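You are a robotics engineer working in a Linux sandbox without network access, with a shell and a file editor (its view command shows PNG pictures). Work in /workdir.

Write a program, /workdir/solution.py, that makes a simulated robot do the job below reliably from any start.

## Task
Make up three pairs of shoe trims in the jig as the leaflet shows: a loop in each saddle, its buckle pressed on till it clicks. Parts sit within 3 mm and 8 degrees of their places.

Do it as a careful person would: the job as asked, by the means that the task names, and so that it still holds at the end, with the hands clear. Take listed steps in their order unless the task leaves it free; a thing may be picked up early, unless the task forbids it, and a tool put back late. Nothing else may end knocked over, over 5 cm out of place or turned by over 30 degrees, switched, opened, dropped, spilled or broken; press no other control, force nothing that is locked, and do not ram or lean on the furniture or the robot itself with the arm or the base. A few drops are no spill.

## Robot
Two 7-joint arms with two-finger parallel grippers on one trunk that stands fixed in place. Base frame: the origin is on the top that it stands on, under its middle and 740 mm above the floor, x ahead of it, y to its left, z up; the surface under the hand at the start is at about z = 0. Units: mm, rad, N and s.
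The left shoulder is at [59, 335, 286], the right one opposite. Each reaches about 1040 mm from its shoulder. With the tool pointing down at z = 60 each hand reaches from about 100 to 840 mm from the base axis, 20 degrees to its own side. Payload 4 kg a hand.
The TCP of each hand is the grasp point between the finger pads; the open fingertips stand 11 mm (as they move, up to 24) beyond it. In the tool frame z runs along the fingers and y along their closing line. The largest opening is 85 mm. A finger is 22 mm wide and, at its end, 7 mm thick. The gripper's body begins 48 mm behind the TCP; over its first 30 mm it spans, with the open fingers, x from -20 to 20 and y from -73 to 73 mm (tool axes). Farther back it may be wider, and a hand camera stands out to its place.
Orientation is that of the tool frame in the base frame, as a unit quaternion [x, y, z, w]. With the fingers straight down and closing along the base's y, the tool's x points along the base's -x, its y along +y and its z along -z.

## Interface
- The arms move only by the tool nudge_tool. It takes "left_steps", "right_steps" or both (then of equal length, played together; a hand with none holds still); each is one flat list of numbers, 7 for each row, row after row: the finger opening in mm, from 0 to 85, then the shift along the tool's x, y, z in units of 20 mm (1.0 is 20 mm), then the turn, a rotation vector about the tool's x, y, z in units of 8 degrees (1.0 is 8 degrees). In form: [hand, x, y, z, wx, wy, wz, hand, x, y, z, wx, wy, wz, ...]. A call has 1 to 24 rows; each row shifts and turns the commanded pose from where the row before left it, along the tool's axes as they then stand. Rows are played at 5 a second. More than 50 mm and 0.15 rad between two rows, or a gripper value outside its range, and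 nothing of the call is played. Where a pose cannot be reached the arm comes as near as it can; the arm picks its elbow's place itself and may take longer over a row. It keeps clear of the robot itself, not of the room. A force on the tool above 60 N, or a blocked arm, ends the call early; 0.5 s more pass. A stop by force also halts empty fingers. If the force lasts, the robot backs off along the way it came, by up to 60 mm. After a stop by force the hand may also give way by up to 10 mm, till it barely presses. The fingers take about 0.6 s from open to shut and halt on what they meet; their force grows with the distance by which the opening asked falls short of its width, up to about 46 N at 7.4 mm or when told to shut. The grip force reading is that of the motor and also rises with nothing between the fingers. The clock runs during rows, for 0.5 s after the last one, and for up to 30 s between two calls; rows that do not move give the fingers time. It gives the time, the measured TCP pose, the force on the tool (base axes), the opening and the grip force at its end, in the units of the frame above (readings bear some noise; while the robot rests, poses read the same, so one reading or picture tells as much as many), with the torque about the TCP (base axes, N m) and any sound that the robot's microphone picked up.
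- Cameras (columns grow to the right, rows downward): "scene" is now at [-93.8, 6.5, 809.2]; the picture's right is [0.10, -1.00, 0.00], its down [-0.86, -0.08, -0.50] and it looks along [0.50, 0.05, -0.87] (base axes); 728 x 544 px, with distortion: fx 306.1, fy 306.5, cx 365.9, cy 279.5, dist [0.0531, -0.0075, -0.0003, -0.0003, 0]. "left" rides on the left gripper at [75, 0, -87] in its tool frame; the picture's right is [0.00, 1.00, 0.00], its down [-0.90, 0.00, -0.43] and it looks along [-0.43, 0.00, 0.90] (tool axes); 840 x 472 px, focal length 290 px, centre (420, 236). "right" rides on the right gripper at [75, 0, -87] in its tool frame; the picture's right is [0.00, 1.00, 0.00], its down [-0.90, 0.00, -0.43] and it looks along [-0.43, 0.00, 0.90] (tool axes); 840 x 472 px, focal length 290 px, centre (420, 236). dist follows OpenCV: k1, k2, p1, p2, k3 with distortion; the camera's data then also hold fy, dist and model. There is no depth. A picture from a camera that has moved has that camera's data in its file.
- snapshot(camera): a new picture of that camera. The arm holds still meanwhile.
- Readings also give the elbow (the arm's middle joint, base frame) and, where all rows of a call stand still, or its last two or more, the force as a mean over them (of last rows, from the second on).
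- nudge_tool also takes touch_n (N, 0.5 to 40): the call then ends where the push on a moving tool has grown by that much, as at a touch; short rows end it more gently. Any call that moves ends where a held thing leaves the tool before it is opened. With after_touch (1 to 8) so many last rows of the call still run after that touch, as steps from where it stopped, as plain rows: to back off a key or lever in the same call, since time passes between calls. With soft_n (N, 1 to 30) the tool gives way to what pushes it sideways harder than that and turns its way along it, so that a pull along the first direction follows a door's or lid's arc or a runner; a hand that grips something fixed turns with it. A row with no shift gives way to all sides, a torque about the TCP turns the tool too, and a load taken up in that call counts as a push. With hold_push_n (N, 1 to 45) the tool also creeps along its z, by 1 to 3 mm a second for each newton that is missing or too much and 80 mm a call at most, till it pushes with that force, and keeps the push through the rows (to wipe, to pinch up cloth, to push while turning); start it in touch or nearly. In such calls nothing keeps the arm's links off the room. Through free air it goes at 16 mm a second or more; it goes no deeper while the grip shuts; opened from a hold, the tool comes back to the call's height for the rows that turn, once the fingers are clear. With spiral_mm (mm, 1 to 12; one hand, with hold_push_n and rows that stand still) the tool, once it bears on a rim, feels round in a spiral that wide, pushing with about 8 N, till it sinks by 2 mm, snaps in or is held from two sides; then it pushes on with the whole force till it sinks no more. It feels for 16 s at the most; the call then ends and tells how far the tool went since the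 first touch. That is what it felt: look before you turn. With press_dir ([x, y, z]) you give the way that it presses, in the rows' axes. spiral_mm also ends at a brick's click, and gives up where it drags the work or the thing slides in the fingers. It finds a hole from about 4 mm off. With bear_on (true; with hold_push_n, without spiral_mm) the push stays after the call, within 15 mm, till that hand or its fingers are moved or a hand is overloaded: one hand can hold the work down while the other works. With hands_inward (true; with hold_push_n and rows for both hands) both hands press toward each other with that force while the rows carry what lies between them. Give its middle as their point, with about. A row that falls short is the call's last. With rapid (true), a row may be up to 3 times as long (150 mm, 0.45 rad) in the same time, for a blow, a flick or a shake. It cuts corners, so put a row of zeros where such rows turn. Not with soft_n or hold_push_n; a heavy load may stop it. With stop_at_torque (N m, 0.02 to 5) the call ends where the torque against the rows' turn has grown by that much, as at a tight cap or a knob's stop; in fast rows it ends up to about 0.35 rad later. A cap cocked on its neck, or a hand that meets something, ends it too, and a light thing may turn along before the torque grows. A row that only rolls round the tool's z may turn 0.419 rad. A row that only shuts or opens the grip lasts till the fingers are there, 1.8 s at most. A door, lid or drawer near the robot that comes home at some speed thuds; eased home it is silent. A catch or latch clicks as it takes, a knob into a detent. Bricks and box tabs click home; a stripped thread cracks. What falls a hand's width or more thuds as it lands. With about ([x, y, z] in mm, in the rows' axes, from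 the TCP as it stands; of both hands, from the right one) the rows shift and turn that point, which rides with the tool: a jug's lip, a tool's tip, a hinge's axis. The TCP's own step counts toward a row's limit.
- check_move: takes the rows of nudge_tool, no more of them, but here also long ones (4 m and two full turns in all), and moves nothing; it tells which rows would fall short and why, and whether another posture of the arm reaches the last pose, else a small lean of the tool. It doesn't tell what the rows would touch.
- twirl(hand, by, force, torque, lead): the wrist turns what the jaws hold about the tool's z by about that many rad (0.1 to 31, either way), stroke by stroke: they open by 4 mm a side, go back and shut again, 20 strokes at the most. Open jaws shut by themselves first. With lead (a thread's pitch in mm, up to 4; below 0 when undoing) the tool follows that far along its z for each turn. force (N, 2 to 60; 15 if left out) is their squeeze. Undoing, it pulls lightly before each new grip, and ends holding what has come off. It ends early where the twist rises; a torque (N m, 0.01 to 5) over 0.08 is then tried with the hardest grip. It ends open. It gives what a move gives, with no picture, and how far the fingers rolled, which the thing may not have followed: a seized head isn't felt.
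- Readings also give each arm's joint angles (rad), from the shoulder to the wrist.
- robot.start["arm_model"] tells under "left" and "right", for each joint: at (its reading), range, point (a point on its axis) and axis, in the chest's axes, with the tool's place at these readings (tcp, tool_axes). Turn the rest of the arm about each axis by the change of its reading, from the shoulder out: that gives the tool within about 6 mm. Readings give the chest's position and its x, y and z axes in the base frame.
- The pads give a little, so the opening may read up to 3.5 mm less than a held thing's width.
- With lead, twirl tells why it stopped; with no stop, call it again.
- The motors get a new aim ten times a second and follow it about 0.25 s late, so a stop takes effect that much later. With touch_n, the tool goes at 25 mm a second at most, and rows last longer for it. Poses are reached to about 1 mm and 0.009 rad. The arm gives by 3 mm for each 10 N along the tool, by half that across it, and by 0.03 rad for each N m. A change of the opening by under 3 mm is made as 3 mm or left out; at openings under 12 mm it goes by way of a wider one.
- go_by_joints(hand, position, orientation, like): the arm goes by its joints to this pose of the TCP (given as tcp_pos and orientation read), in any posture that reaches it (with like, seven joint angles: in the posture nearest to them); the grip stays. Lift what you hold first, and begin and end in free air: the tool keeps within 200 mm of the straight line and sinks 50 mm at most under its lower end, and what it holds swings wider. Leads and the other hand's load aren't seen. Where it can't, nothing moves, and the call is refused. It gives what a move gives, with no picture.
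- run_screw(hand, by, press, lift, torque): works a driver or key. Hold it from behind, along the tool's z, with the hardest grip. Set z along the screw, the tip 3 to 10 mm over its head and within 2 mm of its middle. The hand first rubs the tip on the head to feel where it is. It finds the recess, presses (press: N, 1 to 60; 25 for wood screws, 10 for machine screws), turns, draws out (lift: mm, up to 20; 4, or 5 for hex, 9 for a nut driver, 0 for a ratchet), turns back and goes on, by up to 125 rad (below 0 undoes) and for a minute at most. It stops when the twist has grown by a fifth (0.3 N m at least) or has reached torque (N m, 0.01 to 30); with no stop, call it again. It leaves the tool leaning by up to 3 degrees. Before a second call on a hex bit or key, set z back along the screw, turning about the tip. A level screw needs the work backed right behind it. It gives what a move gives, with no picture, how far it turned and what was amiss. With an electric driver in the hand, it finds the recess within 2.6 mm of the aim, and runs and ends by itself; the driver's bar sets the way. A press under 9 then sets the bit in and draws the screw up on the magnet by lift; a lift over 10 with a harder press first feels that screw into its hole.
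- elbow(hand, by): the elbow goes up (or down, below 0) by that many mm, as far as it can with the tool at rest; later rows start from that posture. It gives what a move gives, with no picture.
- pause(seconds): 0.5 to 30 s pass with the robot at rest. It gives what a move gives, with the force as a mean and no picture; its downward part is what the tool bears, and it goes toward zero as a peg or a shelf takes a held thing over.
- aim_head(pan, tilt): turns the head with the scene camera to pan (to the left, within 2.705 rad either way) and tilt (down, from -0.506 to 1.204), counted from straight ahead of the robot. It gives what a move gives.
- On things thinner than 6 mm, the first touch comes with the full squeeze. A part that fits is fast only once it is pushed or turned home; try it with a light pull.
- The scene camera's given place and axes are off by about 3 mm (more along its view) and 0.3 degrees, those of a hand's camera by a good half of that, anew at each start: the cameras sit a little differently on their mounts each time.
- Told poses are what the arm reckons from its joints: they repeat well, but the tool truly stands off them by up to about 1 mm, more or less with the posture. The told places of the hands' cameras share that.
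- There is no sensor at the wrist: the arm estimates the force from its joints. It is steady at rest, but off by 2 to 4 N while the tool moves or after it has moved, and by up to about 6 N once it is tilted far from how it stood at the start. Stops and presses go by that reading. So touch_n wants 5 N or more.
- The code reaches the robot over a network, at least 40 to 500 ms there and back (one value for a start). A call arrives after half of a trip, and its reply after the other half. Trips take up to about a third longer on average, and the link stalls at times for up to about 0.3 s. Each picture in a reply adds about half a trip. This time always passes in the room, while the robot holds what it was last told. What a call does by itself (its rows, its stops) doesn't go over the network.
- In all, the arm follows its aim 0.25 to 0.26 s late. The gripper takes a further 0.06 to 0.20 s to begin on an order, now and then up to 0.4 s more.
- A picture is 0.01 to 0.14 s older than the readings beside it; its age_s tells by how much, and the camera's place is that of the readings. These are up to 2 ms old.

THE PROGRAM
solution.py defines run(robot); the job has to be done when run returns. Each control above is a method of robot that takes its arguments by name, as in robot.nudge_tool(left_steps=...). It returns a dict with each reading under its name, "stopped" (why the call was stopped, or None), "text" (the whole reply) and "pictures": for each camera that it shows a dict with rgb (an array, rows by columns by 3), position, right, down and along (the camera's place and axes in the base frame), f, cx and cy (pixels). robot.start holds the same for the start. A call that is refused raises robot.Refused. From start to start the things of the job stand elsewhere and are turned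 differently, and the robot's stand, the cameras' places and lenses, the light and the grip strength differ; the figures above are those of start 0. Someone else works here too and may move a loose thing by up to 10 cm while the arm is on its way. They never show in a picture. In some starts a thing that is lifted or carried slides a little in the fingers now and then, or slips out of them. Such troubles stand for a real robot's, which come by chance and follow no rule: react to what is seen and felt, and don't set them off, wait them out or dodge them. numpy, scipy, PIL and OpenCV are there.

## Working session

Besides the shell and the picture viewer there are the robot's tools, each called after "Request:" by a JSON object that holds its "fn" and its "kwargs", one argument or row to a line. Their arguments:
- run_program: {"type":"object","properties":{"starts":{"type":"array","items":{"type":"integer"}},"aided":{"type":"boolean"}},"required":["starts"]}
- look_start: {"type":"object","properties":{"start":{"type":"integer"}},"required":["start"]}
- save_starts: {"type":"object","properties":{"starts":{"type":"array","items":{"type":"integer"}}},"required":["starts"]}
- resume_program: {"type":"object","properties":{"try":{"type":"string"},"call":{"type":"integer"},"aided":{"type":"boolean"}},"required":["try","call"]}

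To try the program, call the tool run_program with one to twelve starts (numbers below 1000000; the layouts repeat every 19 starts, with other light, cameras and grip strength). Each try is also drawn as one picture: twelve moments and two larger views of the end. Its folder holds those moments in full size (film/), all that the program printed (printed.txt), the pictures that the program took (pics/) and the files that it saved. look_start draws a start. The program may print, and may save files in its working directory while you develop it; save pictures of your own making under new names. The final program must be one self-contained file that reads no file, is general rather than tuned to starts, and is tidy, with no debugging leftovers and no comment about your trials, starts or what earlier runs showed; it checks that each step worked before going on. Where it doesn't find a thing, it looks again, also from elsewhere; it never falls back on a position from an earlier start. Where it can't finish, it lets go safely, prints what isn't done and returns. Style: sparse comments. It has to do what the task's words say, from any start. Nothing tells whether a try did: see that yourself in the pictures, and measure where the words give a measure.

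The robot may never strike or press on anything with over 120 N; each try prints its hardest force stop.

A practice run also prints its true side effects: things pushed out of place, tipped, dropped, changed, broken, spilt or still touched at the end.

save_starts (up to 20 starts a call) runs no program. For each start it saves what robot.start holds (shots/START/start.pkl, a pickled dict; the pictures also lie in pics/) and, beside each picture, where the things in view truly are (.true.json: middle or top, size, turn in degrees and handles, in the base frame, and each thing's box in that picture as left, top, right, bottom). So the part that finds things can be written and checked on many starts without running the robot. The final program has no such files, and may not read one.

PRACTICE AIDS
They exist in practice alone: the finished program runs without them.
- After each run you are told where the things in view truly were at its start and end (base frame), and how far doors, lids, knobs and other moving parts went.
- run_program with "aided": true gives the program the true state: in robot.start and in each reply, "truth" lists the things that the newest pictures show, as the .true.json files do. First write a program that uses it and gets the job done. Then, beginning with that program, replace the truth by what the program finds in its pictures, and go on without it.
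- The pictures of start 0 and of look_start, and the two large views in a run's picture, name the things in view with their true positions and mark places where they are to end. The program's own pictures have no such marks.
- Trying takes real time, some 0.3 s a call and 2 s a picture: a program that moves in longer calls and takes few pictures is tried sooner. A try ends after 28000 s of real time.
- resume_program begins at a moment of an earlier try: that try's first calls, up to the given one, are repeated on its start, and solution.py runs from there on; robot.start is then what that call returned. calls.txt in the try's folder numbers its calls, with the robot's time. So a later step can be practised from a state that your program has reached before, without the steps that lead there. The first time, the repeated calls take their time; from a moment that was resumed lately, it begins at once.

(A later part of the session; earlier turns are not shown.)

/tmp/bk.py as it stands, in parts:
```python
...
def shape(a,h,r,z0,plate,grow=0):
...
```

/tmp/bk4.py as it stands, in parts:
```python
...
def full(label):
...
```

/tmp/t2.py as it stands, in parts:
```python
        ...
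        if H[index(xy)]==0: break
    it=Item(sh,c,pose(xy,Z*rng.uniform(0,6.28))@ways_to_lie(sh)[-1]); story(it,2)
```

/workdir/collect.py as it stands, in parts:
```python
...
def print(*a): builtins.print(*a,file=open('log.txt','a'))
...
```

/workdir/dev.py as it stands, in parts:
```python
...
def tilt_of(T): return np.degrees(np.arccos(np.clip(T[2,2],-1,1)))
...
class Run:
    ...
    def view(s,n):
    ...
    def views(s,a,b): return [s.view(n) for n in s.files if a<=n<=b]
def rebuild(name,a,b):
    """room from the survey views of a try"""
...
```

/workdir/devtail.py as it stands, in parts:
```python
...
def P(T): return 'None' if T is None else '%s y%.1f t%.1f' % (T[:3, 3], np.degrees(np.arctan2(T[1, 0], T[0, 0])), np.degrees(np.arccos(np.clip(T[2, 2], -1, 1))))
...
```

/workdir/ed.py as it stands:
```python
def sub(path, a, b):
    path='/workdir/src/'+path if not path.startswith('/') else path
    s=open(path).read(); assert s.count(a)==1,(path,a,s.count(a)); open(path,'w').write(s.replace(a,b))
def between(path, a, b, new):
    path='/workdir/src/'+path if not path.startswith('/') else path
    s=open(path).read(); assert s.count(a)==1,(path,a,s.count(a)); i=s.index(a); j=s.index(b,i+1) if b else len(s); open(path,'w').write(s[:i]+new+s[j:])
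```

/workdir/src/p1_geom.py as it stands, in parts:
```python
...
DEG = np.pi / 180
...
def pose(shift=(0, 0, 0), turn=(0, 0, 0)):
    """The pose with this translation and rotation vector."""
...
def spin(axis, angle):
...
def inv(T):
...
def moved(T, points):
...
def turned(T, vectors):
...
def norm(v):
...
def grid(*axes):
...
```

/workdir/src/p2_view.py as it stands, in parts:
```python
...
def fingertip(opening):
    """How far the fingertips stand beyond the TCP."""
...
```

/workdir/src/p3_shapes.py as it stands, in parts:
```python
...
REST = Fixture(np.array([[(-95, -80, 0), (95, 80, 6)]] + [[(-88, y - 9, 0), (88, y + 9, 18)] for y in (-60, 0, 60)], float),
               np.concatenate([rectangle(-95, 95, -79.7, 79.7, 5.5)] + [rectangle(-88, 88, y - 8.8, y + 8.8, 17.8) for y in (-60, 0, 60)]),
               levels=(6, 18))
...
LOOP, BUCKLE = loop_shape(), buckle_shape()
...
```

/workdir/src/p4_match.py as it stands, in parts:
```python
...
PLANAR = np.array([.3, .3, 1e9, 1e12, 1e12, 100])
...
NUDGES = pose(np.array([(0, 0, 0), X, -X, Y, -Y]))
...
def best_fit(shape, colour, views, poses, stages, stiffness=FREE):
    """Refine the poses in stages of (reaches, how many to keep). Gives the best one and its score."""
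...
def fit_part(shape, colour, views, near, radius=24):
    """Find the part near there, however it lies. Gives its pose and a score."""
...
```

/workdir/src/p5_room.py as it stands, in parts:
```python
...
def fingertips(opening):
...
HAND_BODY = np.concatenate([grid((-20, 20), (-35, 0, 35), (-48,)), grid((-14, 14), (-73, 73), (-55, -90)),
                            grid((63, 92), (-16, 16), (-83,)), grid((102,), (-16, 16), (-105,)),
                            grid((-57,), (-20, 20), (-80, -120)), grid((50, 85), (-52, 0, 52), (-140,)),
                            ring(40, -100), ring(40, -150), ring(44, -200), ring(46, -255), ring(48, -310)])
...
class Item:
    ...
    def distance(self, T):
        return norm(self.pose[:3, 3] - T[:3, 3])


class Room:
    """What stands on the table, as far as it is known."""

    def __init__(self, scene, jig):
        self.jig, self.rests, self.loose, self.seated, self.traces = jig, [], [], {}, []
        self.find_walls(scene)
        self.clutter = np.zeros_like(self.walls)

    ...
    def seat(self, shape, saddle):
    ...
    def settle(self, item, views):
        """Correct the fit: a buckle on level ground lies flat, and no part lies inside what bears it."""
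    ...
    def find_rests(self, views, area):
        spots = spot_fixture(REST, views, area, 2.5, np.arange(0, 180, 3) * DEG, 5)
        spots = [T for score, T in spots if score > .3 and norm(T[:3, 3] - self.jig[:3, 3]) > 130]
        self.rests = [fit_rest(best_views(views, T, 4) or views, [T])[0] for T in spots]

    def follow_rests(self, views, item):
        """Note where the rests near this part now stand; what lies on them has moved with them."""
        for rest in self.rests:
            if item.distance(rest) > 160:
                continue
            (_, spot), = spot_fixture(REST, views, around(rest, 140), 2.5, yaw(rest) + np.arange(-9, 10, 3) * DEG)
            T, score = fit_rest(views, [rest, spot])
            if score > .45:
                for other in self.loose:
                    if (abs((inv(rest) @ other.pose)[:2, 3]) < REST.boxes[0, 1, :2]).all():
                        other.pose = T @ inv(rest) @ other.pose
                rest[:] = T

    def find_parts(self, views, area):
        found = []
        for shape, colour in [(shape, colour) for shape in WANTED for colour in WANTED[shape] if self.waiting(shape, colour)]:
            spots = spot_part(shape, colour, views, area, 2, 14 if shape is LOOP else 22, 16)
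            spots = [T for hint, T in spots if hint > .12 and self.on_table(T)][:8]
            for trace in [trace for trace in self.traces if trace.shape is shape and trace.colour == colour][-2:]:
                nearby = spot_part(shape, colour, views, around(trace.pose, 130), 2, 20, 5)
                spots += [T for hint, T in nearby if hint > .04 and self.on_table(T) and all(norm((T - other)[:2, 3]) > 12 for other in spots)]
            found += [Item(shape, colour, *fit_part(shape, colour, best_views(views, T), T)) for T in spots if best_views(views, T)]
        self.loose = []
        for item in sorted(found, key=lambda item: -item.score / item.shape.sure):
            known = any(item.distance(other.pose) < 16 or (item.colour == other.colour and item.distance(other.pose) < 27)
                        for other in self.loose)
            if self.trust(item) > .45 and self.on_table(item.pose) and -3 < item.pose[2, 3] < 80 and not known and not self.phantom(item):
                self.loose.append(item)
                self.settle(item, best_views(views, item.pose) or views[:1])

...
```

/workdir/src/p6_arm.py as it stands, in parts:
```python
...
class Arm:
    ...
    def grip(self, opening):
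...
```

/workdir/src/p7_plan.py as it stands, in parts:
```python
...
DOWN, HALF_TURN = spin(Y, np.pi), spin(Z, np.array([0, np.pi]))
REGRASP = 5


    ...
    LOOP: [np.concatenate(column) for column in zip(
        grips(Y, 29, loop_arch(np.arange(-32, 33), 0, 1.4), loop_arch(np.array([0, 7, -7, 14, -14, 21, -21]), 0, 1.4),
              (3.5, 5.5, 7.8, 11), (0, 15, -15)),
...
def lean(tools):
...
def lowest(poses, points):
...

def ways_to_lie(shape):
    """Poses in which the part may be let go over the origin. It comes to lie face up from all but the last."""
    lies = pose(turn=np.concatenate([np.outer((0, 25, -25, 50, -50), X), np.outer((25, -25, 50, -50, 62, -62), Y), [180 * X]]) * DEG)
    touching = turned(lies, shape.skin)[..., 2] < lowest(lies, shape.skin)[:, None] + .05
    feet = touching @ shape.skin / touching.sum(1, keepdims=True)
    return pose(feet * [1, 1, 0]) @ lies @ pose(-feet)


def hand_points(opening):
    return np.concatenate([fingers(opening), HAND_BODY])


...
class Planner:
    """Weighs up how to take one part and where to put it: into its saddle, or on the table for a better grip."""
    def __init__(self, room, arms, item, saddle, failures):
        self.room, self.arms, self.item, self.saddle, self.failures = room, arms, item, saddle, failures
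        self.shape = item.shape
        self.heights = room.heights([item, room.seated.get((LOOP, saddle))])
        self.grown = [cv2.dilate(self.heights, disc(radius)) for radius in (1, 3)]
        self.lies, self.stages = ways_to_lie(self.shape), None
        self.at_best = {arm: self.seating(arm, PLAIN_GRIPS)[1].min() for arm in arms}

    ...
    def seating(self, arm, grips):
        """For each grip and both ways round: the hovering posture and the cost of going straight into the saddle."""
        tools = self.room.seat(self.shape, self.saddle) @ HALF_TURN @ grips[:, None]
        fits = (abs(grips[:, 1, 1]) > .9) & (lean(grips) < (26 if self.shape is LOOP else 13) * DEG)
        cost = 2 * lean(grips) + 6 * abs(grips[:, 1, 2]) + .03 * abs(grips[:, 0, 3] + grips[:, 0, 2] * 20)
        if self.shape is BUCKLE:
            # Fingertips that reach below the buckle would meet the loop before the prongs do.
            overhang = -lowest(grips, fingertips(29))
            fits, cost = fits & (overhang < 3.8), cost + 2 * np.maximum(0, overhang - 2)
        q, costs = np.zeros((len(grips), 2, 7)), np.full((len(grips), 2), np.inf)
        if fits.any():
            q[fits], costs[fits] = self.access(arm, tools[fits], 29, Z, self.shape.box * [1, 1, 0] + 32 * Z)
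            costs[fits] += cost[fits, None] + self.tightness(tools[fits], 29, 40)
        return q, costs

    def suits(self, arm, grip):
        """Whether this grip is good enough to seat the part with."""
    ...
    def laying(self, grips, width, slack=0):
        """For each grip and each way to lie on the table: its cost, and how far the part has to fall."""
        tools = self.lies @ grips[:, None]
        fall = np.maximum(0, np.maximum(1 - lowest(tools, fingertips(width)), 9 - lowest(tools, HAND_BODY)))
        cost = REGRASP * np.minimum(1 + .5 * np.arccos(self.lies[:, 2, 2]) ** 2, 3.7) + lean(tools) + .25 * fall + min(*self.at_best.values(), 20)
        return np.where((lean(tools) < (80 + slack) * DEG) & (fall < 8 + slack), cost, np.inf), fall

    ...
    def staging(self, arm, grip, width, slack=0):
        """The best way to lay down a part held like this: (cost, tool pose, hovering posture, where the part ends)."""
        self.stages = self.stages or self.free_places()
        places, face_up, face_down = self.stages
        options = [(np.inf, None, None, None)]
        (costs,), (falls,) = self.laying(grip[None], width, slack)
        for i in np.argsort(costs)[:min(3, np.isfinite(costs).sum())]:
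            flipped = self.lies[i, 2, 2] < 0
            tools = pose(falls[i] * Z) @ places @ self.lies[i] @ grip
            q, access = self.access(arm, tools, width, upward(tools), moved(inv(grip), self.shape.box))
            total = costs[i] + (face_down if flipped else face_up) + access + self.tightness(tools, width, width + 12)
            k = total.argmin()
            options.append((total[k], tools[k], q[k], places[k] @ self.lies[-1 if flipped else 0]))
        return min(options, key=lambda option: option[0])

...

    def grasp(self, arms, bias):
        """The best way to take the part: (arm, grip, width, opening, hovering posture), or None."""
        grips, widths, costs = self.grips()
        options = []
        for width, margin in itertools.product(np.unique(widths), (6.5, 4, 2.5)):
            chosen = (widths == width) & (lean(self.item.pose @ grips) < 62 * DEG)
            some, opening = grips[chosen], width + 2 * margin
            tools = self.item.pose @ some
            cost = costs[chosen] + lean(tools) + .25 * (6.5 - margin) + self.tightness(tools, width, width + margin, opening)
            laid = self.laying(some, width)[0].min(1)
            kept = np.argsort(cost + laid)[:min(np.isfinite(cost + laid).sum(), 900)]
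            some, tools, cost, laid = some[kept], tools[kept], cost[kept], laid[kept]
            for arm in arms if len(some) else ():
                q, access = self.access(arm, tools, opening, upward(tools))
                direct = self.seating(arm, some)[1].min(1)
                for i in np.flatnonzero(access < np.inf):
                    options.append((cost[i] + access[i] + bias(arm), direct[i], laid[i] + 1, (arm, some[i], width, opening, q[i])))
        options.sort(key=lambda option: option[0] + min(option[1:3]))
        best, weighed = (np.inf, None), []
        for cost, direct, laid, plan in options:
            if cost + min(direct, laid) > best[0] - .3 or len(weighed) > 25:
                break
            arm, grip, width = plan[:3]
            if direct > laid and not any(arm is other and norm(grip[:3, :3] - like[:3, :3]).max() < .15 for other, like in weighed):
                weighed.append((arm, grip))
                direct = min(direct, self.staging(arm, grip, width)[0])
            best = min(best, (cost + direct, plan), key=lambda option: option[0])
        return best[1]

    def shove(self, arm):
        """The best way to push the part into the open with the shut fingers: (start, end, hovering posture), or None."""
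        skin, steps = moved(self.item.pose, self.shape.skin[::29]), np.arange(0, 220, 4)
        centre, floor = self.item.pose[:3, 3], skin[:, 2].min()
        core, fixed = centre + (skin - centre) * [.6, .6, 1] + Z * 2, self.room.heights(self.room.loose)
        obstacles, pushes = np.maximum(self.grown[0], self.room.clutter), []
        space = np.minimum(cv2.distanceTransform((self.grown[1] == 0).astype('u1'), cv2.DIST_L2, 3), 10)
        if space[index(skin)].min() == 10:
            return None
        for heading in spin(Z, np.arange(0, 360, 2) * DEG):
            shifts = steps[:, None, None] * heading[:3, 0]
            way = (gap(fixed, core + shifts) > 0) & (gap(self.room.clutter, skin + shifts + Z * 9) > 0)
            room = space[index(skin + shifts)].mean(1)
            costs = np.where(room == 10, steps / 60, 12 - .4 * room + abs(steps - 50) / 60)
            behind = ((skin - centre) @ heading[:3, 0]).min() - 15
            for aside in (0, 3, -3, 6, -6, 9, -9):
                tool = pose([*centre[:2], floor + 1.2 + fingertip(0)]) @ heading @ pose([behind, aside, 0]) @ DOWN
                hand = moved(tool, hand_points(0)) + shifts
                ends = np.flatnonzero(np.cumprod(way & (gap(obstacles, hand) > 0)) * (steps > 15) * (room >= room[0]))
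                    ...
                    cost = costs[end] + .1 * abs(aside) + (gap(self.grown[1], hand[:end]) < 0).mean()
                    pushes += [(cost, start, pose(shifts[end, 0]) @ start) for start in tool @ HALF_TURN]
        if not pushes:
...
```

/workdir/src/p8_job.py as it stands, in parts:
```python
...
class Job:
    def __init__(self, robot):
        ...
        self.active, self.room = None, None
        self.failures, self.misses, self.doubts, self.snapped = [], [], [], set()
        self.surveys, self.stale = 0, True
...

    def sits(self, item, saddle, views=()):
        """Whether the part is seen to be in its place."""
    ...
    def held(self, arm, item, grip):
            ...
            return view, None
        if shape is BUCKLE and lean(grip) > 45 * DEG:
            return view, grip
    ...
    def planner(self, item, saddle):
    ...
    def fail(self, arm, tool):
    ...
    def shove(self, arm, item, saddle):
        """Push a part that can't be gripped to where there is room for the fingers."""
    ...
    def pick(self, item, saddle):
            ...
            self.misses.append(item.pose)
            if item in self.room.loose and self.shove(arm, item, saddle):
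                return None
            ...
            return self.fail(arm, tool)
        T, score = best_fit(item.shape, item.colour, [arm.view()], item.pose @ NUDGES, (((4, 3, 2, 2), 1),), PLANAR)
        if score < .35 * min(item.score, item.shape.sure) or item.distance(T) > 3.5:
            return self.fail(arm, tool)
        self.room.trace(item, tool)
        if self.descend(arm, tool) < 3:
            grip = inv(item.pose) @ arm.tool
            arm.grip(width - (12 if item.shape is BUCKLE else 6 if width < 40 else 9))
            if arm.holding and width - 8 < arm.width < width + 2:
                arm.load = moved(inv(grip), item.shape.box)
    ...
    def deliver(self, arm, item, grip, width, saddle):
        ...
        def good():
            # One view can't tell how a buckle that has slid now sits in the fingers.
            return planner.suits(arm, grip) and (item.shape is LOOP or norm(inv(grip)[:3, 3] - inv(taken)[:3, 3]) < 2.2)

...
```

```bash
cd /workdir; python - <<'E'
from ed import *
between('p7_plan.py','def ways_to_lie(shape):','def hand_points','''TILTS = pose(turn=np.concatenate([np.outer((0, 25, -25, 50, -50), X), np.outer((25, -25, 50, -50, 62, -62), Y)]) * DEG)


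def ways_to_lie(shape, face):
    """Poses in which the part may be let go over the origin, so that it comes to lie with that turn."""
    skin = turned(face, shape.skin)
    touching = turned(TILTS, skin)[..., 2] < lowest(TILTS, skin)[:, None] + .05
    feet = touching @ skin / touching.sum(1, keepdims=True)
    return pose(feet * [1, 1, 0]) @ TILTS @ pose(-feet) @ face


''')
sub('p7_plan.py',"self.lies, self.stages = ways_to_lie(self.shape), None","self.lies, self.stages = np.concatenate([ways_to_lie(self.shape, face) for face in spin(X, [0, np.pi])]), None")
sub('p7_plan.py','''9 - lowest(tools, HAND_BODY)))
        cost = REGRASP * np.minimum(1 + .5 * np.arccos(self.lies[:, 2, 2]) ** 2, 3.7) + lean(tools) + .25 * fall + min(*self.at_best.values(), 20)
''','''24 - 3 * slack - lowest(tools, HAND_BODY)))
        up = self.lies[:, 2, 2]
        cost = REGRASP * (1 + .5 * np.arccos(abs(up)) ** 2 + 2.7 * (up < 0)) + lean(tools) + .25 * fall + min(*self.at_best.values(), 20)
''')
sub('p7_plan.py',"self.lies[-1 if flipped else 0]","self.lies[len(TILTS) * flipped]")
between('p7_plan.py','    def grasp(self, arms, bias):','        options = []','''    def rough_grips(self):
        """For a part that lies awkwardly: pinches from above on whatever of it stands highest, across it or on its faces."""
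        g = grid(np.arange(0, 360, 15), (0, 20, -20, 35, -35), (0, 15, -15, 30, -30)) * DEG
        axes = inv(self.item.pose) @ pose(self.item.pose[:3, 3]) @ spin(Z, g[:, 0]) @ spin(Y, g[:, 1]) @ spin(X, g[:, 2]) @ DOWN
        (x, y, z), found = np.moveaxis(moved(inv(axes), self.shape.skin[::13]), -1, 0), []
        for aside, depth in itertools.product((0, 8, -8, 16, -16, 23, -23), (5, 7.5, 11)):
            strip = abs(x - aside) < 11
            tip = np.where(strip, z, 99).min(1) + depth
            held = (abs(x - aside) < 12) & (z < tip[:, None])
            edges = np.array([np.where(held, sign * y, -99).max(1) for sign in (1, -1)])
            bites = [np.where(held & (sign * y > edge[:, None] - 1.2), tip[:, None] - z, 0).max(1) for sign, edge in zip((1, -1), edges)]
            width = np.maximum(4 * np.round(edges.sum(0) / 4), 4)
            bite = np.where(width < 14, np.minimum(depth / 2, 40 * held.mean(1)), np.min(bites, 0))
            grips = axes @ pose(np.column_stack([np.full(len(g), aside), (edges[0] - edges[1]) / 2, tip - fingertip(width)]))
            ok = (bite > 2) & (width < 72) & (held.mean(1) > .04)
            found.append((grips[ok], width[ok], np.maximum(0, 5.5 - bite[ok]) + .03 * abs(aside)))
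        return [np.concatenate(column) for column in zip(*found)]

    def grasp(self, arms, bias):
        """The best way to take the part: (arm, grip, width, opening, hovering posture), or None."""
        return self.best_of(arms, bias, *self.grips()) or self.best_of(arms, bias, *self.rough_grips())

    def best_of(self, arms, bias, grips, widths, costs):
''')
sub('p7_plan.py',"direct = self.seating(arm, some)[1].min(1)","direct = self.seating(arm, some)[1].min(1) if width == ACROSS else np.full(len(some), np.inf)")
sub('p7_plan.py',"REGRASP = 5\n","ACROSS = 29\nREGRASP = 5\n")
s=open('/workdir/src/p7_plan.py').read()
s=s.replace('grips(Y, 29,','grips(Y, ACROSS,').replace('fingertips(29)','fingertips(ACROSS)').replace('tools[fits], 29,','tools[fits], ACROSS,'); open('/workdir/src/p7_plan.py','w').write(s)
sub('p8_job.py','''            return planner.suits(arm, grip) and (item.shape is LOOP or norm(inv(grip)[:3, 3] - inv(taken)[:3, 3]) < 2.2)''',
'''            return (width == ACROSS and planner.suits(arm, grip)
                    and (item.shape is LOOP or norm(inv(grip)[:3, 3] - inv(taken)[:3, 3]) < 2.2))''')
sub('p8_job.py','''        if shape is BUCKLE and lean(grip) > 45 * DEG:''','''        if arm.width < 20 or (shape is BUCKLE and lean(grip) > 45 * DEG):''')
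sub('p8_job.py','''            arm.grip(width - (12 if item.shape is BUCKLE else 6 if width < 40 else 9))
            if arm.holding and width - 8 < arm.width < width + 2:''','''            squeeze = width if width < 22 else 12 if item.shape is BUCKLE else 6 if width < 40 else 9
            arm.grip(width - squeeze)
            if arm.holding and arm.width < width + 3 and (width < 22 or arm.width > width - 8):''')
sub('p8_job.py','''        T, score = best_fit(item.shape, item.colour, [arm.view()], item.pose @ NUDGES, (((4, 3, 2, 2), 1),), PLANAR)
        if score < .35 * min(item.score, item.shape.sure) or item.distance(T) > 3.5:
            return self.fail(arm, tool)
''','''        if not self.unmoved(arm, item):
            return None
''')
sub('p8_job.py','''    def sits(self''','''    def unmoved(self, arm, item):
        """A last look before gripping. If that misses a part for the second time in the same place, the view is to blame."""
        T, score = best_fit(item.shape, item.colour, [arm.view()], item.pose @ NUDGES, (((4, 3, 2, 2), 1),), PLANAR)
        if score > .35 * min(item.score, item.shape.sure) and item.distance(T) < 3.5:
            return True
        self.unseen.append(item.pose)
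        return any(item.distance(T) < 5 for T in self.unseen[:-1])

    def sits(self''')
sub('p8_job.py',"self.failures, self.misses, self.doubts, self.snapped = [], [], [], set()","self.failures, self.misses, self.doubts, self.unseen, self.snapped = [], [], [], [], set()")
sub('p8_job.py',"if item in self.room.loose and self.shove(arm, item, saddle):","if any(self.shove(other, item, saddle) for other in sorted(self.arms, key=lambda other: other is not arm)):")
# dragging a rest
sub('p5_room.py',"self.jig, self.rests, self.loose, self.seated, self.traces = jig, [], [], {}, []","self.jig, self.rests, self.homes, self.loose, self.seated, self.traces = jig, [], [], [], {}, []")
sub('p5_room.py','''or views, [T])[0] for T in spots]
''','''or views, [T])[0] for T in spots]
        self.homes = self.homes or [T[:3, 3].copy() for T in self.rests]
''')
sub('p5_room.py','''                    if (abs((inv(rest) @ other.pose)[:2, 3]) < REST.boxes[0, 1, :2]).all():''','''                    if other.lies_on(rest):''')
sub('p5_room.py','''        return norm(self.pose[:3, 3] - T[:3, 3])
''','''        return norm(self.pose[:3, 3] - T[:3, 3])

    def lies_on(self, rest):
        return (abs((inv(rest) @ self.pose)[:2, 3]) < REST.boxes[0, 1, :2]).all()
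''')
sub('p5_room.py','''    def find_parts(self''','''    def may_drag(self, item, shifts):
        """For which of these shifts the rest under the part would stay near its place, even if it slid along."""
        for rest in filter(item.lies_on, self.rests):
            drift = min((rest[:3, 3] - home for home in self.homes), key=norm)
            return norm(drift + shifts) <= max(42, norm(drift))
        return np.ones(len(shifts), bool)

    def find_parts(self''')
sub('p7_plan.py','''            behind = ((skin - centre) @ heading[:3, 0]).min() - 15
            for aside in (0, 3, -3, 6, -6, 9, -9):''','''            behind = ((skin - centre) @ heading[:3, 0]).min() - 15
            furthest = np.flatnonzero(self.room.may_drag(self.item, shifts[:, 0]))[-1]
            for aside in (0, 3, -3, 6, -6, 9, -9) if steps[furthest] > 15 else ():''')
sub('p7_plan.py','''pose(shifts[end, 0]) @ start)''','''pose(shifts[min(end, furthest), 0]) @ start)''')
E
sed -i 's/ways_to_lie(sh)\[-1\]/ways_to_lie(sh,spin(X,np.pi))[0]/' /tmp/t2.py
cat > /tmp/a.py <<'E'
from dev import *
def show(room,arms,it,k,F=[]):
    t0=time.time(); room.loose=[i for i in room.loose if i.distance(it.pose)>20]+[it]; P=Planner(room,arms,it,k,F); p=P.grasp(arms,lambda a:0)
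    s=[P.shove(a) for a in arms]; print(it.pose[:3,3],'shove',[x and (x[0][:2,3].round(),(x[1]-x[0])[:2,3].round()) for x in s],'%.0fs'%(time.time()-t0))
    if p is None: return
    arm,G,w,o,q=p; c,tool,q2,pl=P.staging(arm,G,w); T=it.pose@G
    print('   ',arm.name,w,o,'lean %.0f'%(lean(T)/DEG),'tip',moved(T,np.array([Z*fingertip(w)])),'in part',moved(G,np.array([Z*fingertip(w)])),'y',G[:3,1],'z',G[:3,2],'stage %.1f'%c,pl is not None and (pl[:2,3].round(),round(tilt_of(pl))))
def seated(room,n):
    for k in range(6):
        room.seated[LOOP,k]=Item(LOOP,'red',room.seat(LOOP,k))
        if k<n: room.seated[BUCKLE,k]=Item(BUCKLE,'red',room.seat(BUCKLE,k))
    room.loose=[]
def case(name,a,b,c,d,p):
    r,room,arms,V=rebuild(name,a,b); seated(room,5); vs=r.views(c,d); it=Item(BUCKLE,'gold',*fit_part(BUCKLE,'gold',vs,pose(p))); room.settle(it,vs); print(name,it.score,tilt_of(it.pose)); show(room,arms,it,5)
case('035_start77',861,890,828,839,[431,72,12])
case('035_start70',1192,1222,1159,1167,[278,-380,35])
case('035_start59',552,580,515,524,[237,-288,16])
E
python /tmp/a.py
```

```text
035_start77 0.5497630265807736 55.596277306313496
[431.21  72.38  12.47] shove [None, None] 0s
    right 55.2 68.2 lean 20 tip [[435.52  72.09   5.6 ]] in part [[ 0.    3.23 -7.45]] y [ 1. -0. -0.] z [ 0.    0.59 -0.81] stage 7.7 (array([380., -60.]), 0)
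035_start70 0.3084831943472418 139.0176034564422
[ 280.05 -375.08   30.5 ] shove [None, None] 2s
    right 29.0 42.0 lean 51 tip [[ 277.15 -375.13   39.9 ]] in part [[ 4.4  0.  -8.8]] y [0. 1. 0.] z [-1.  0. -0.] stage 9.4 (array([ 420., -460.]), 0)
035_start59 0.5602710980358255 12.362054884932196
[ 236.96 -288.26   16.97] shove [(array([ 203., -308.]), array([35., 20.])), None] 3s
    right 32.0 37.0 lean 35 tip [[ 219.64 -281.67   18.73]] in part [[-16.94   5.45   5.46]] y [-0.43 -0.9   0.1 ] z [-0.68  0.25 -0.69] stage 7.4 (array([ 400., -220.]), 0)
```

```bash
cd /workdir; python - <<'E'
s=open('/tmp/a.py').read().split("case('035_start77'")[0]
s+='''
r,room,arms,V=rebuild('035_start70',1192,1222); print([(i.colour,i.pose[:3,3],round(i.score,2)) for i in room.loose]); seated(room,5); vs=r.views(1160,1167)
T,sc=best_fit(BUCKLE,'gold',vs,(pose([278,-380,35],Z*52*DEG)@spin(Y,np.array([-45,45])*DEG)[:,None]@spin(X,np.array([-25,0,25])*DEG)).reshape(-1,4,4),(((6,4,3,2,2),1),)); print(sc,T)
show(room,arms,Item(BUCKLE,'gold',T),5)
'''
open('/tmp/a2.py','w').write(s)
E
python /tmp/a2.py; for n in 1 13; do python /tmp/t2.py $n; done | cut -c1-150 | grep -v "t62/58 r.; .29/0 r. OK"
```

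```text
[('gold', array([ 278.36, -380.11,   34.4 ]), np.float64(0.61)), ('gold', array([ 356.19, -364.89,   38.26]), np.float64(0.6)), ('silver', array([ 356.4 , -301.06,   38.02]), np.float64(0.53)), ('black', array([ 268.35, -237.17,   37.44]), np.float64(0.49)), ('red', array([ 267.49, -364.46,   32.58]), np.float64(0.6)), ('black', array([430.24, 187.  ,  25.23]), np.float64(0.47)), ('silver', array([227.94, 194.86,  11.26]), np.float64(0.31)), ('black', array([432.49, 212.26,  13.79]), np.float64(0.39))]
0.6162426110459525 [[   0.47   -0.88    0.06  278.31]
 [   0.6     0.26   -0.76 -380.09]
 [   0.65    0.39    0.65   34.22]
 [   0.      0.      0.      1.  ]]
[ 278.31 -380.09   34.22] shove [None, None] 3s
    right 28.0 41.0 lean 15 tip [[ 270.58 -394.58   25.29]] in part [[-18.08  -0.44   4.75]] y [-0.12  0.99 -0.08] z [-0.71 -0.14 -0.69] stage 7.7 (array([ 420., -460.]), 0)
jig [312.28  98.52   0.  ]
buckle [335. -63.] y15: r29/0 r1>[360. -60.] t180/0 r1; r29/0 r2>[360. -60.] t180/0 r1; r29/0 r2>[360. -60.] t180/0 r1; r29/0 r2>[360. -60.] t180/0 r1
buckle [454. 320.] y1: l29/0 r1>[480. 380.] t180/0 r1; l29/0 r1>[480. 380.] t180/0 r1; l29/0 r1>[480. 380.] t180/0 r1; l29/0 r1>[480. 380.] t180/0 r1;
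buckle [ 423. -228.] y-97: r29/0 r1>[ 380. -260.] t180/0 r1; r29/0 r1>[ 380. -260.] t180/0 r1; r29/0 r1>[ 380. -260.] t180/0 r1; r29/0 r1>[ 380. -260.
buckle [150. 353.] y-165: l29/60 r1>[360. -60.] t155/35 r2; l29/0 r2>[360. -60.] t180/0 r1; l29/0 r2>[360. -60.] t180/0 r1; l29/0 r2>[360. -60.] t180/
buckle [479. 435.] y-113: l29/0 r1>[440. 460.] t180/0 r1; l29/0 r1>[440. 460.] t180/0 r1; l29/0 r1>[440. 460.] t180/0 r1; l29/0 r1>[440. 460.] t180/0 
buckle [436. 402.] y129: l29/0 r1>[440. 460.] t180/0 r1; l29/0 r1>[440. 460.] t180/0 r1; l29/0 r1>[440. 460.] t180/0 r1; l29/0 r1>[440. 460.] t180/0 r
buckle [171. 185.] y30: r29/0 r2>[360. -60.] t180/0 r1; r29/0 r2>[360. -60.] t180/0 r1; r29/0 r2>[360. -60.] t180/0 r1; r29/0 r2>[360. -60.] t180/0 r1
buckle [176. 362.] y21: r29/0 r2>[ 380. -140.] t180/0 r1; r29/0 r1>[ 380. -140.] t180/0 r1; r29/0 r1>[ 380. -140.] t180/0 r1; r29/0 r1>[ 380. -140.] t
buckle [116. 155.] y107: r29/0 r2>[360. -60.] t180/0 r1; r29/0 r1>[360. -60.] t180/0 r1; r29/0 r1>[360. -60.] t180/0 r1; r29/0 r1>[360. -60.] t180/0 r
loop [ 349. -112.] y-21: r66/0 r1>[360. -60.] t180/0 r1; r66/0 r2>[360. -60.] t180/0 r1; r66/0 r2>[360. -60.] t180/0 r1; r66/0 r2>[360. -60.] t180/0 r
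loop [328. 445.] y-19: l29/48 r1>[440. 460.] t62/70 r1; l29/0 r1 OK 2s
loop [ 467. -241.] y-49: r66/0 r1>[ 380. -140.] t180/0 r2; r29/48 r1>[ 380. -100.] t62/70 r2; r29/0 r1 OK 3s
jig [ 312.02 -300.83   -0.  ]
buckle [  96. -639.] y-67: r29/0 r1>[ 220. -700.] t180/0 r1; r29/0 r1>[ 220. -700.] t180/0 r1; r29/0 r1>[ 220. -700.] t180/0 r1; r29/0 r1>[ 220. -700.
buckle [ 445. -226.] y-98: r55/0 r1>[ 460. -540.] t180/0 r2; r29/0 r1>[ 460. -540.] t180/0 r1; r29/0 r1>[ 460. -540.] t180/0 r1; r29/0 r1>[ 460. -540.
buckle [ 406. -649.] y-51: r29/0 r1>[ 340. -700.] t180/0 r1; r29/0 r1>[ 340. -700.] t180/0 r1; r29/0 r1>[ 340. -700.] t180/0 r1; r29/0 r1>[ 340. -700.
buckle [  93. -140.] y63: l29/0 r1>[140.  60.] t180/0 r1; l29/0 r1>[140.  60.] t180/0 r1; l29/0 r1>[140.  60.] t180/0 r1; l29/0 r1>[140.  60.] t180/0 
buckle [479.  36.] y-113: l29/0 r2>[440.  20.] t180/0 r1; l29/0 r1>[440.  20.] t180/0 r1; l29/0 r1>[440.  20.] t180/0 r1; l29/0 r1>[440.  20.] t180/0 
buckle [ 340. -169.] y140: r29/0 r1>[ 440. -460.] t180/0 r1; r29/0 r1>[ 440. -460.] t180/0 r1; r29/0 r1>[ 440. -460.] t180/0 r1; r29/0 r1>[ 440. -460.
buckle [ 134. -146.] y-171: l29/0 r1>[220. 100.] t180/0 r1; l29/0 r1>[220. 100.] t180/0 r1; l29/0 r1>[220. 100.] t180/0 r1; l29/0 r1>[220. 100.] t180/
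buckle [436.   3.] y129: r29/0 r2>[480.  20.] t180/0 r1; r29/0 r2>[480.  20.] t180/0 r1; r29/0 r2>[480.  20.] t180/0 r1; r29/0 r2>[480.  20.] t180/0 r
buckle [ 171. -215.] y30: l29/0 r1>[140.  60.] t180/0 r1; l29/0 r1>[140.  60.] t180/0 r1; l29/0 r1>[140.  60.] t180/0 r1; l29/0 r1>[140.  60.] t180/0 
loop [ 413. -100.] y86: l29/48 r1>[420.  20.] t62/70 r2; r29/0 r2 OK 2s
loop [ 431. -610.] y121: r66/0 r1>[ 440. -580.] t180/0 r1; r66/0 r1>[ 440. -580.] t180/0 r1; r66/0 r1>[ 440. -580.] t180/0 r1; r66/0 r1>[ 440. -580.] 
loop [ 140. -336.] y-73: r66/36 r1>[ 420. -460.] t155/11 r2; r29/48 r1>[ 440. -460.] t62/70 r2; r29/0 r1 OK 3s
```

```bash
cd /workdir; ls; wc -l src/*; cat devtail.py; cat mk.sh; cat /tmp/t2.py
```

```text
al
an
bak
base.py
ch
collect.py
cz
dev.py
devtail.py
ed.py
ex1.py
ex10.py
ex11.py
ex12.py
ex13.py
ex2.py
ex3.py
ex4.py
ex5.py
ex6.py
ex7.py
ex8.py
ex9.py
exhead.py
g1.py
g1b.py
g2.py
g2b.py
g2m.py
geo.py
jig0.pkl
lg
mk.sh
pics
runs
shots
solution.py
src
start0
v
vt.py
   72 src/p1_geom.py
   94 src/p2_view.py
  133 src/p3_shapes.py
  252 src/p4_match.py
  221 src/p5_room.py
  144 src/p6_arm.py
  255 src/p7_plan.py
  490 src/p8_job.py
 1661 total


import builtins, pickle, time, traceback
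from PIL import Image, ImageDraw
np.set_printoptions(precision=1, suppress=True, linewidth=250)
def log(*a): builtins.print(*a, file=open('log.txt', 'a'))
def P(T): return 'None' if T is None else '%s y%.1f t%.1f' % (T[:3, 3], np.degrees(np.arctan2(T[1, 0], T[0, 0])), np.degrees(np.arccos(np.clip(T[2, 2], -1, 1))))
def Gs(G):
    if G is None: return 'None'
    I = inv(G); return 'part-in-tool %s pitch %.1f roll %.1f' % (I[:3, 3], np.degrees(np.arctan2(I[0, 2], -I[2, 2])), np.degrees(np.arcsin(I[1, 2])))
LIMIT, CHAOS = 2800, .2
class Proxy:
    def __init__(s, r): s.r = r; s.start = r.start; s.Refused = r.Refused; s.n = 0; s.t = 0; s.truth = None
    def __getattr__(s, k):
        def f(**kw):
            s.n += 1
            if s.t > LIMIT: raise KeyboardInterrupt
            try: out = getattr(s.r, k)(**kw)
            except s.r.Refused as e:
                log('   REFUSED', s.n, k, np.array(kw.get('position', 0)), kw.get('hand'), np.array(kw.get('like', 0)), str(e)[:60]); raise
            s.t = out.get('time', s.t)
            h = kw.get('hand') or kw.get('camera') or ('left' if 'left_steps' in kw else 'right')
            if h + '_tcp_pos' in out:
                builtins.print(s.n, k[:5], h[0], out[h + '_tcp_pos'], 'F', out[h + '_ft_force'], 'w', out[h + '_grip_width'], out[h + '_grasp_force'], kw.get(h + '_steps', [''])[0], {a: b for a, b in kw.items() if a in ('touch_n', 'hold_push_n', 'spiral_mm')} or '', out.get('heard') or '', str(out.get('stopped') or '')[:12] + str(out.get('stopped') or '')[30:90], file=open('all.txt', 'a'))
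            if k == 'snapshot': s.truth = out.get('truth')
            if k == 'check_move':
                if 'fall short' in out['text']: log('   SHORT', s.n, out['text'][:200])
            elif out.get('heard') or (out.get('stopped') and 'as much as was asked' not in str(out['stopped'])): log('   #%d' % s.n, k, kw.get('hold_push_n', ''), 'stopped:', str(out.get('stopped'))[:150], 'heard:', out.get('heard'))
            return out
        return f
DUMP = []
def hook(cls, name, after):
    f = getattr(cls, name)
    def g(self, *a, **k):
        r = f(self, *a, **k); after(self, r, *a); return r
    setattr(cls, name, g)
def crop(v, shape, T, txt, r=80):
    u = v.pixels(T[None, :3, 3])[0].astype(int)
    im = Image.fromarray(v.rgb).crop((u[0] - r, u[1] - r, u[0] + r, u[1] + r)).resize((4 * r, 4 * r), Image.BICUBIC); d = ImageDraw.Draw(im)
    Q, _, vis = shape.outline(moved(inv(T), v.camera[None, :3, 3]))
    for a, b in (v.pixels(moved(T, Q))[vis] - u + r + .5) * 2: d.rectangle([a - .5, b - .5, a + .5, b + .5], fill=(0, 255, 0))
    d.text((2, 2), txt, fill=(255, 255, 0)); im.save('c%04d_%s.png' % (R.n, txt.split()[0]))
def truth_of(T):
    ts = [t for t in R.truth or () if t['name'] in ('slotted loop', 'pronged buckle')]
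    if not ts: return ''
    t = min(ts, key=lambda t: norm(T[:3, 3] - t['centre'])); return 'err %s %.1f tilt %s' % (T[:3, 3] - t['centre'], (np.degrees(np.arctan2(T[1, 0], T[0, 0])) - t['yaw'] + 90) % 180 - 90, t['tilt'])
def h_held(job, r, arm, item, grip):
    v, G = r; log('  #%d held w%.1f' % (R.n, arm.width), Gs(G), '| was', Gs(grip), truth_of(arm.tool @ inv(G)) if G is not None else '')
    if G is not None: crop(v, item.shape, arm.tool @ inv(G), 'held')
    if 0: DUMP.append(dict(n=R.n, rgb=v.rgb, told=v.told, focal=v.focal, centre=v.centre, opening=v.opening, offset=v.lens.offset, table=v.lens.table, tool=arm.tool, grip=grip, G=G, shape=item.shape.name, colour=item.colour, jig=job.room.jig, truth=R.truth))
hook(Job, 'held', h_held)
hook(Job, 'survey', lambda job, r: log('#%d t%.0f SURVEY' % (R.n, R.t), len(job.room.rests), 'rests;', '; '.join('%s %s %.2f %s' % (i.colour, i.shape.name[0], i.score, i.pose[:3, 3].round().astype(int)) for i in job.room.loose)))
hook(Job, 'choose', lambda job, r, shape, colour: log('#%d t%.0f choose' % (R.n, R.t), colour, shape.name, r and P(r.pose)))
hook(Job, 'inspect', lambda job, r, arm, item, *a: log('  #%d inspect' % R.n, arm.name, r and '%.2f %s %s' % (item.score, P(item.pose), truth_of(item.pose))))
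hook(Job, 'sits', lambda job, r, item, saddle, *a: log('  #%d sits' % R.n, r, item.shape.name, saddle, P(inv(job.room.seat(item.shape, saddle)) @ item.pose), truth_of(item.pose)))
hook(Job, 'insert', lambda job, r, arm, shape, saddle, tool: log('  #%d insert' % R.n, r, (arm.tool - tool)[:3, 3], 'w', arm.width))
hook(Job, 'audit', lambda job, r: log('#%d t%.0f AUDIT missing' % (R.n, R.t), [(s.name, k) for s, k in job.missing()]))
def guard(name):
    f = getattr(Job, name)
    def g(self):
        try: f(self)
        except Exception: log(traceback.format_exc()); raise
    setattr(Job, name, g)
guard('work'); guard('finish')
hook(Job, 'pick', lambda job, r, *a: log('  #%d pick' % R.n, r and '%s w%.0f lean %.0f' % (r[0].name, r[2], lean(a[0].pose @ r[1]) / DEG)))
hook(Job, 'fail', lambda job, r, arm, tool: log('  #%d FAIL' % R.n, traceback.extract_stack()[-3].name, traceback.extract_stack()[-3].lineno, arm.name, P(tool), 'at', arm.tool[:3, 3], 'w', arm.width))
hook(Job, 'descend', lambda job, r, arm, tool, *a: log('  #%d lower h %.1f' % (R.n, r), P(tool), 'off', (arm.tool - tool)[:2, 3], 'F', arm.reading[arm.name + '_ft_force']))
hook(Job, 'press', lambda job, r, saddle: log('  #%d press' % R.n, r))
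hook(Job, 'lay_aside', lambda job, r, arm, item, *a: log('  #%d laid' % R.n, P(item.pose)))
hook(Job, 'deliver', lambda job, r, *a: log('  #%d deliver' % R.n, r))
hook(Job, 'shove', lambda job, r, arm, item, *a: log('  #%d SHOVE' % R.n, r and (P(r[0]), r[1][:3, 3]), 'part', P(item.pose)))
_deliver = Job.deliver
def chaos_deliver(job, arm, item, grip, width, saddle):
    if RNG.random() < CHAOS * (1 if item.shape is BUCKLE else .35):
        planner = Planner(job.room, job.arms, item, saddle, job.failures)
        (q,), (cost,) = planner.seating(arm, grip[None]); f = np.clip(RNG.uniform(-.25, 1.4), 0, 1)
        if cost.min() < np.inf:
            arm.swing(arm.joints + f * (q[cost.argmin()] - arm.joints), job.clear(arm))
            arm.slide(pose(RNG.normal(0, 1, 3) * [4, 4, 0] - Z * (RNG.uniform(0, 25) if f in (0, 1) else 0)) @ arm.aim @ spin(Y, RNG.normal(0, .15)))
            o = arm.opening; arm.grip(width + 4); arm.grip(o)
            arm.view(); ts = [t for t in R.truth or () if t['name'][-4:] == item.shape.name[-4:]]
            t = min(ts, key=lambda t: norm(arm.tool[:2, 3] - t['centre'][:2])) if ts else {}
            log('  #%d CHAOS f %.2f at' % (R.n, f, ), arm.tool[:3, 3], 'now', t and (moved(inv(job.room.jig), np.array([t['centre']]))[0], t['yaw'], t['tilt']))
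    return _deliver(job, arm, item, grip, width, saddle)
Job.deliver = chaos_deliver
_run = run
def run(robot):
    global R, RNG
    RNG = np.random.default_rng(int(robot.start['pictures']['scene']['rgb'].sum()))
    R = Proxy(robot); t0 = time.time()
    try: _run(R)
    except KeyboardInterrupt: log('ABORT')
    except Exception: log(traceback.format_exc()); builtins.print(traceback.format_exc()[-300:])
    import resource; log('END calls %d time %.0f real %.0f cpu %.0f rss %d' % (R.n, R.t, time.time() - t0, time.process_time(), resource.getrusage(0).ru_maxrss // 1024))

cd /workdir; if [ "$1" = final ]; then cat src/p[1-9]*.py > solution.py; else cat src/p[1-9]*.py devtail.py > solution.py; fi; python -c "import ast;ast.parse(open('solution.py').read())"; wc -l solution.py
exec(open('/tmp/pl.py').read().split("if __name__")[0])
N=int(sys.argv[1]); d,room=room_of(N); r=fake(N); arms=[Arm(r,'left'),Arm(r,'right')]
room.loose=[i for i in room.loose if i.shape is BUCKLE and i.score>.45][:3]
print('jig',room.jig[:3,3])
def setq(arm,q): arm.reading=dict(arm.reading); arm.reading[arm.name+'_joint angles']=q
def clear(arm,pts): return lambda tools: gap(room.ceiling,moved(tools,pts))>0
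def story(it,k):
    out=f'{it.shape.name} {it.pose[:2,3].round()} y{yaw_of(it.pose):.0f}:'; t0=time.time()
    for step in range(5):
        P=Planner(room,arms,it,k,[]); p=P.grasp(arms,lambda a:0)
        if p is None: out+=' NONE'; break
        arm,G,w,o,q=p; T=it.pose@G
        Jq=arm.joints; setq(arm,arm.postures(pose([260,590*arm.side,300])@DOWN)[0][0]); rt=arm.route(q,clear(arm,hand_points(o)))
        out+=f' {arm.name[0]}{w:.0f}/{lean(T)/DEG:.0f} r{rt and len(rt)}'
        if P.suits(arm,G): out+=' OK'; break
        pts=np.concatenate([hand_points(w),moved(inv(G),it.shape.box)])
        qs,c=arm.postures(room.hover(T,pts,upward(T))); setq(arm,qs[np.argmin(np.where(c<np.inf,abs(qs-q).max(1),99))])
        c,tool,q2,pl=P.staging(arm,G,w)
        if c==np.inf: out+=' nostage'; break
        rt=arm.route(q2,clear(arm,pts)); out+=f'>{pl[:2,3].round()} t{tilt_of(tool@inv(G)):.0f}/{lean(tool)/DEG:.0f} r{rt and len(rt)};'
        if rt is None and len(sys.argv)>2: print(arm.joints,q2,clear(arm,pts)(arm.tool_at(np.array([arm.joints,q2]))), gap(room.ceiling,moved(arm.tool_at(np.array([arm.joints,q2])),pts)))
        it.pose=pl; setq(arm,q2)
    print(out,'%.0fs'%(time.time()-t0),flush=True)
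rng=np.random.default_rng(0); H=cv2.dilate(np.maximum(room.heights(),room.clutter),disc(30))
for sh,c,n in((BUCKLE,'gold',9),(LOOP,'red',4)):
  for _ in range(n):
    while 1:
        xy=np.array([rng.uniform(80,480),room.jig[1,3]+rng.uniform(-350,350),0])
        if H[index(xy)]==0: break
    it=Item(sh,c,pose(xy,Z*rng.uniform(0,6.28))@ways_to_lie(sh,spin(X,np.pi))[0]); story(it,2)
```

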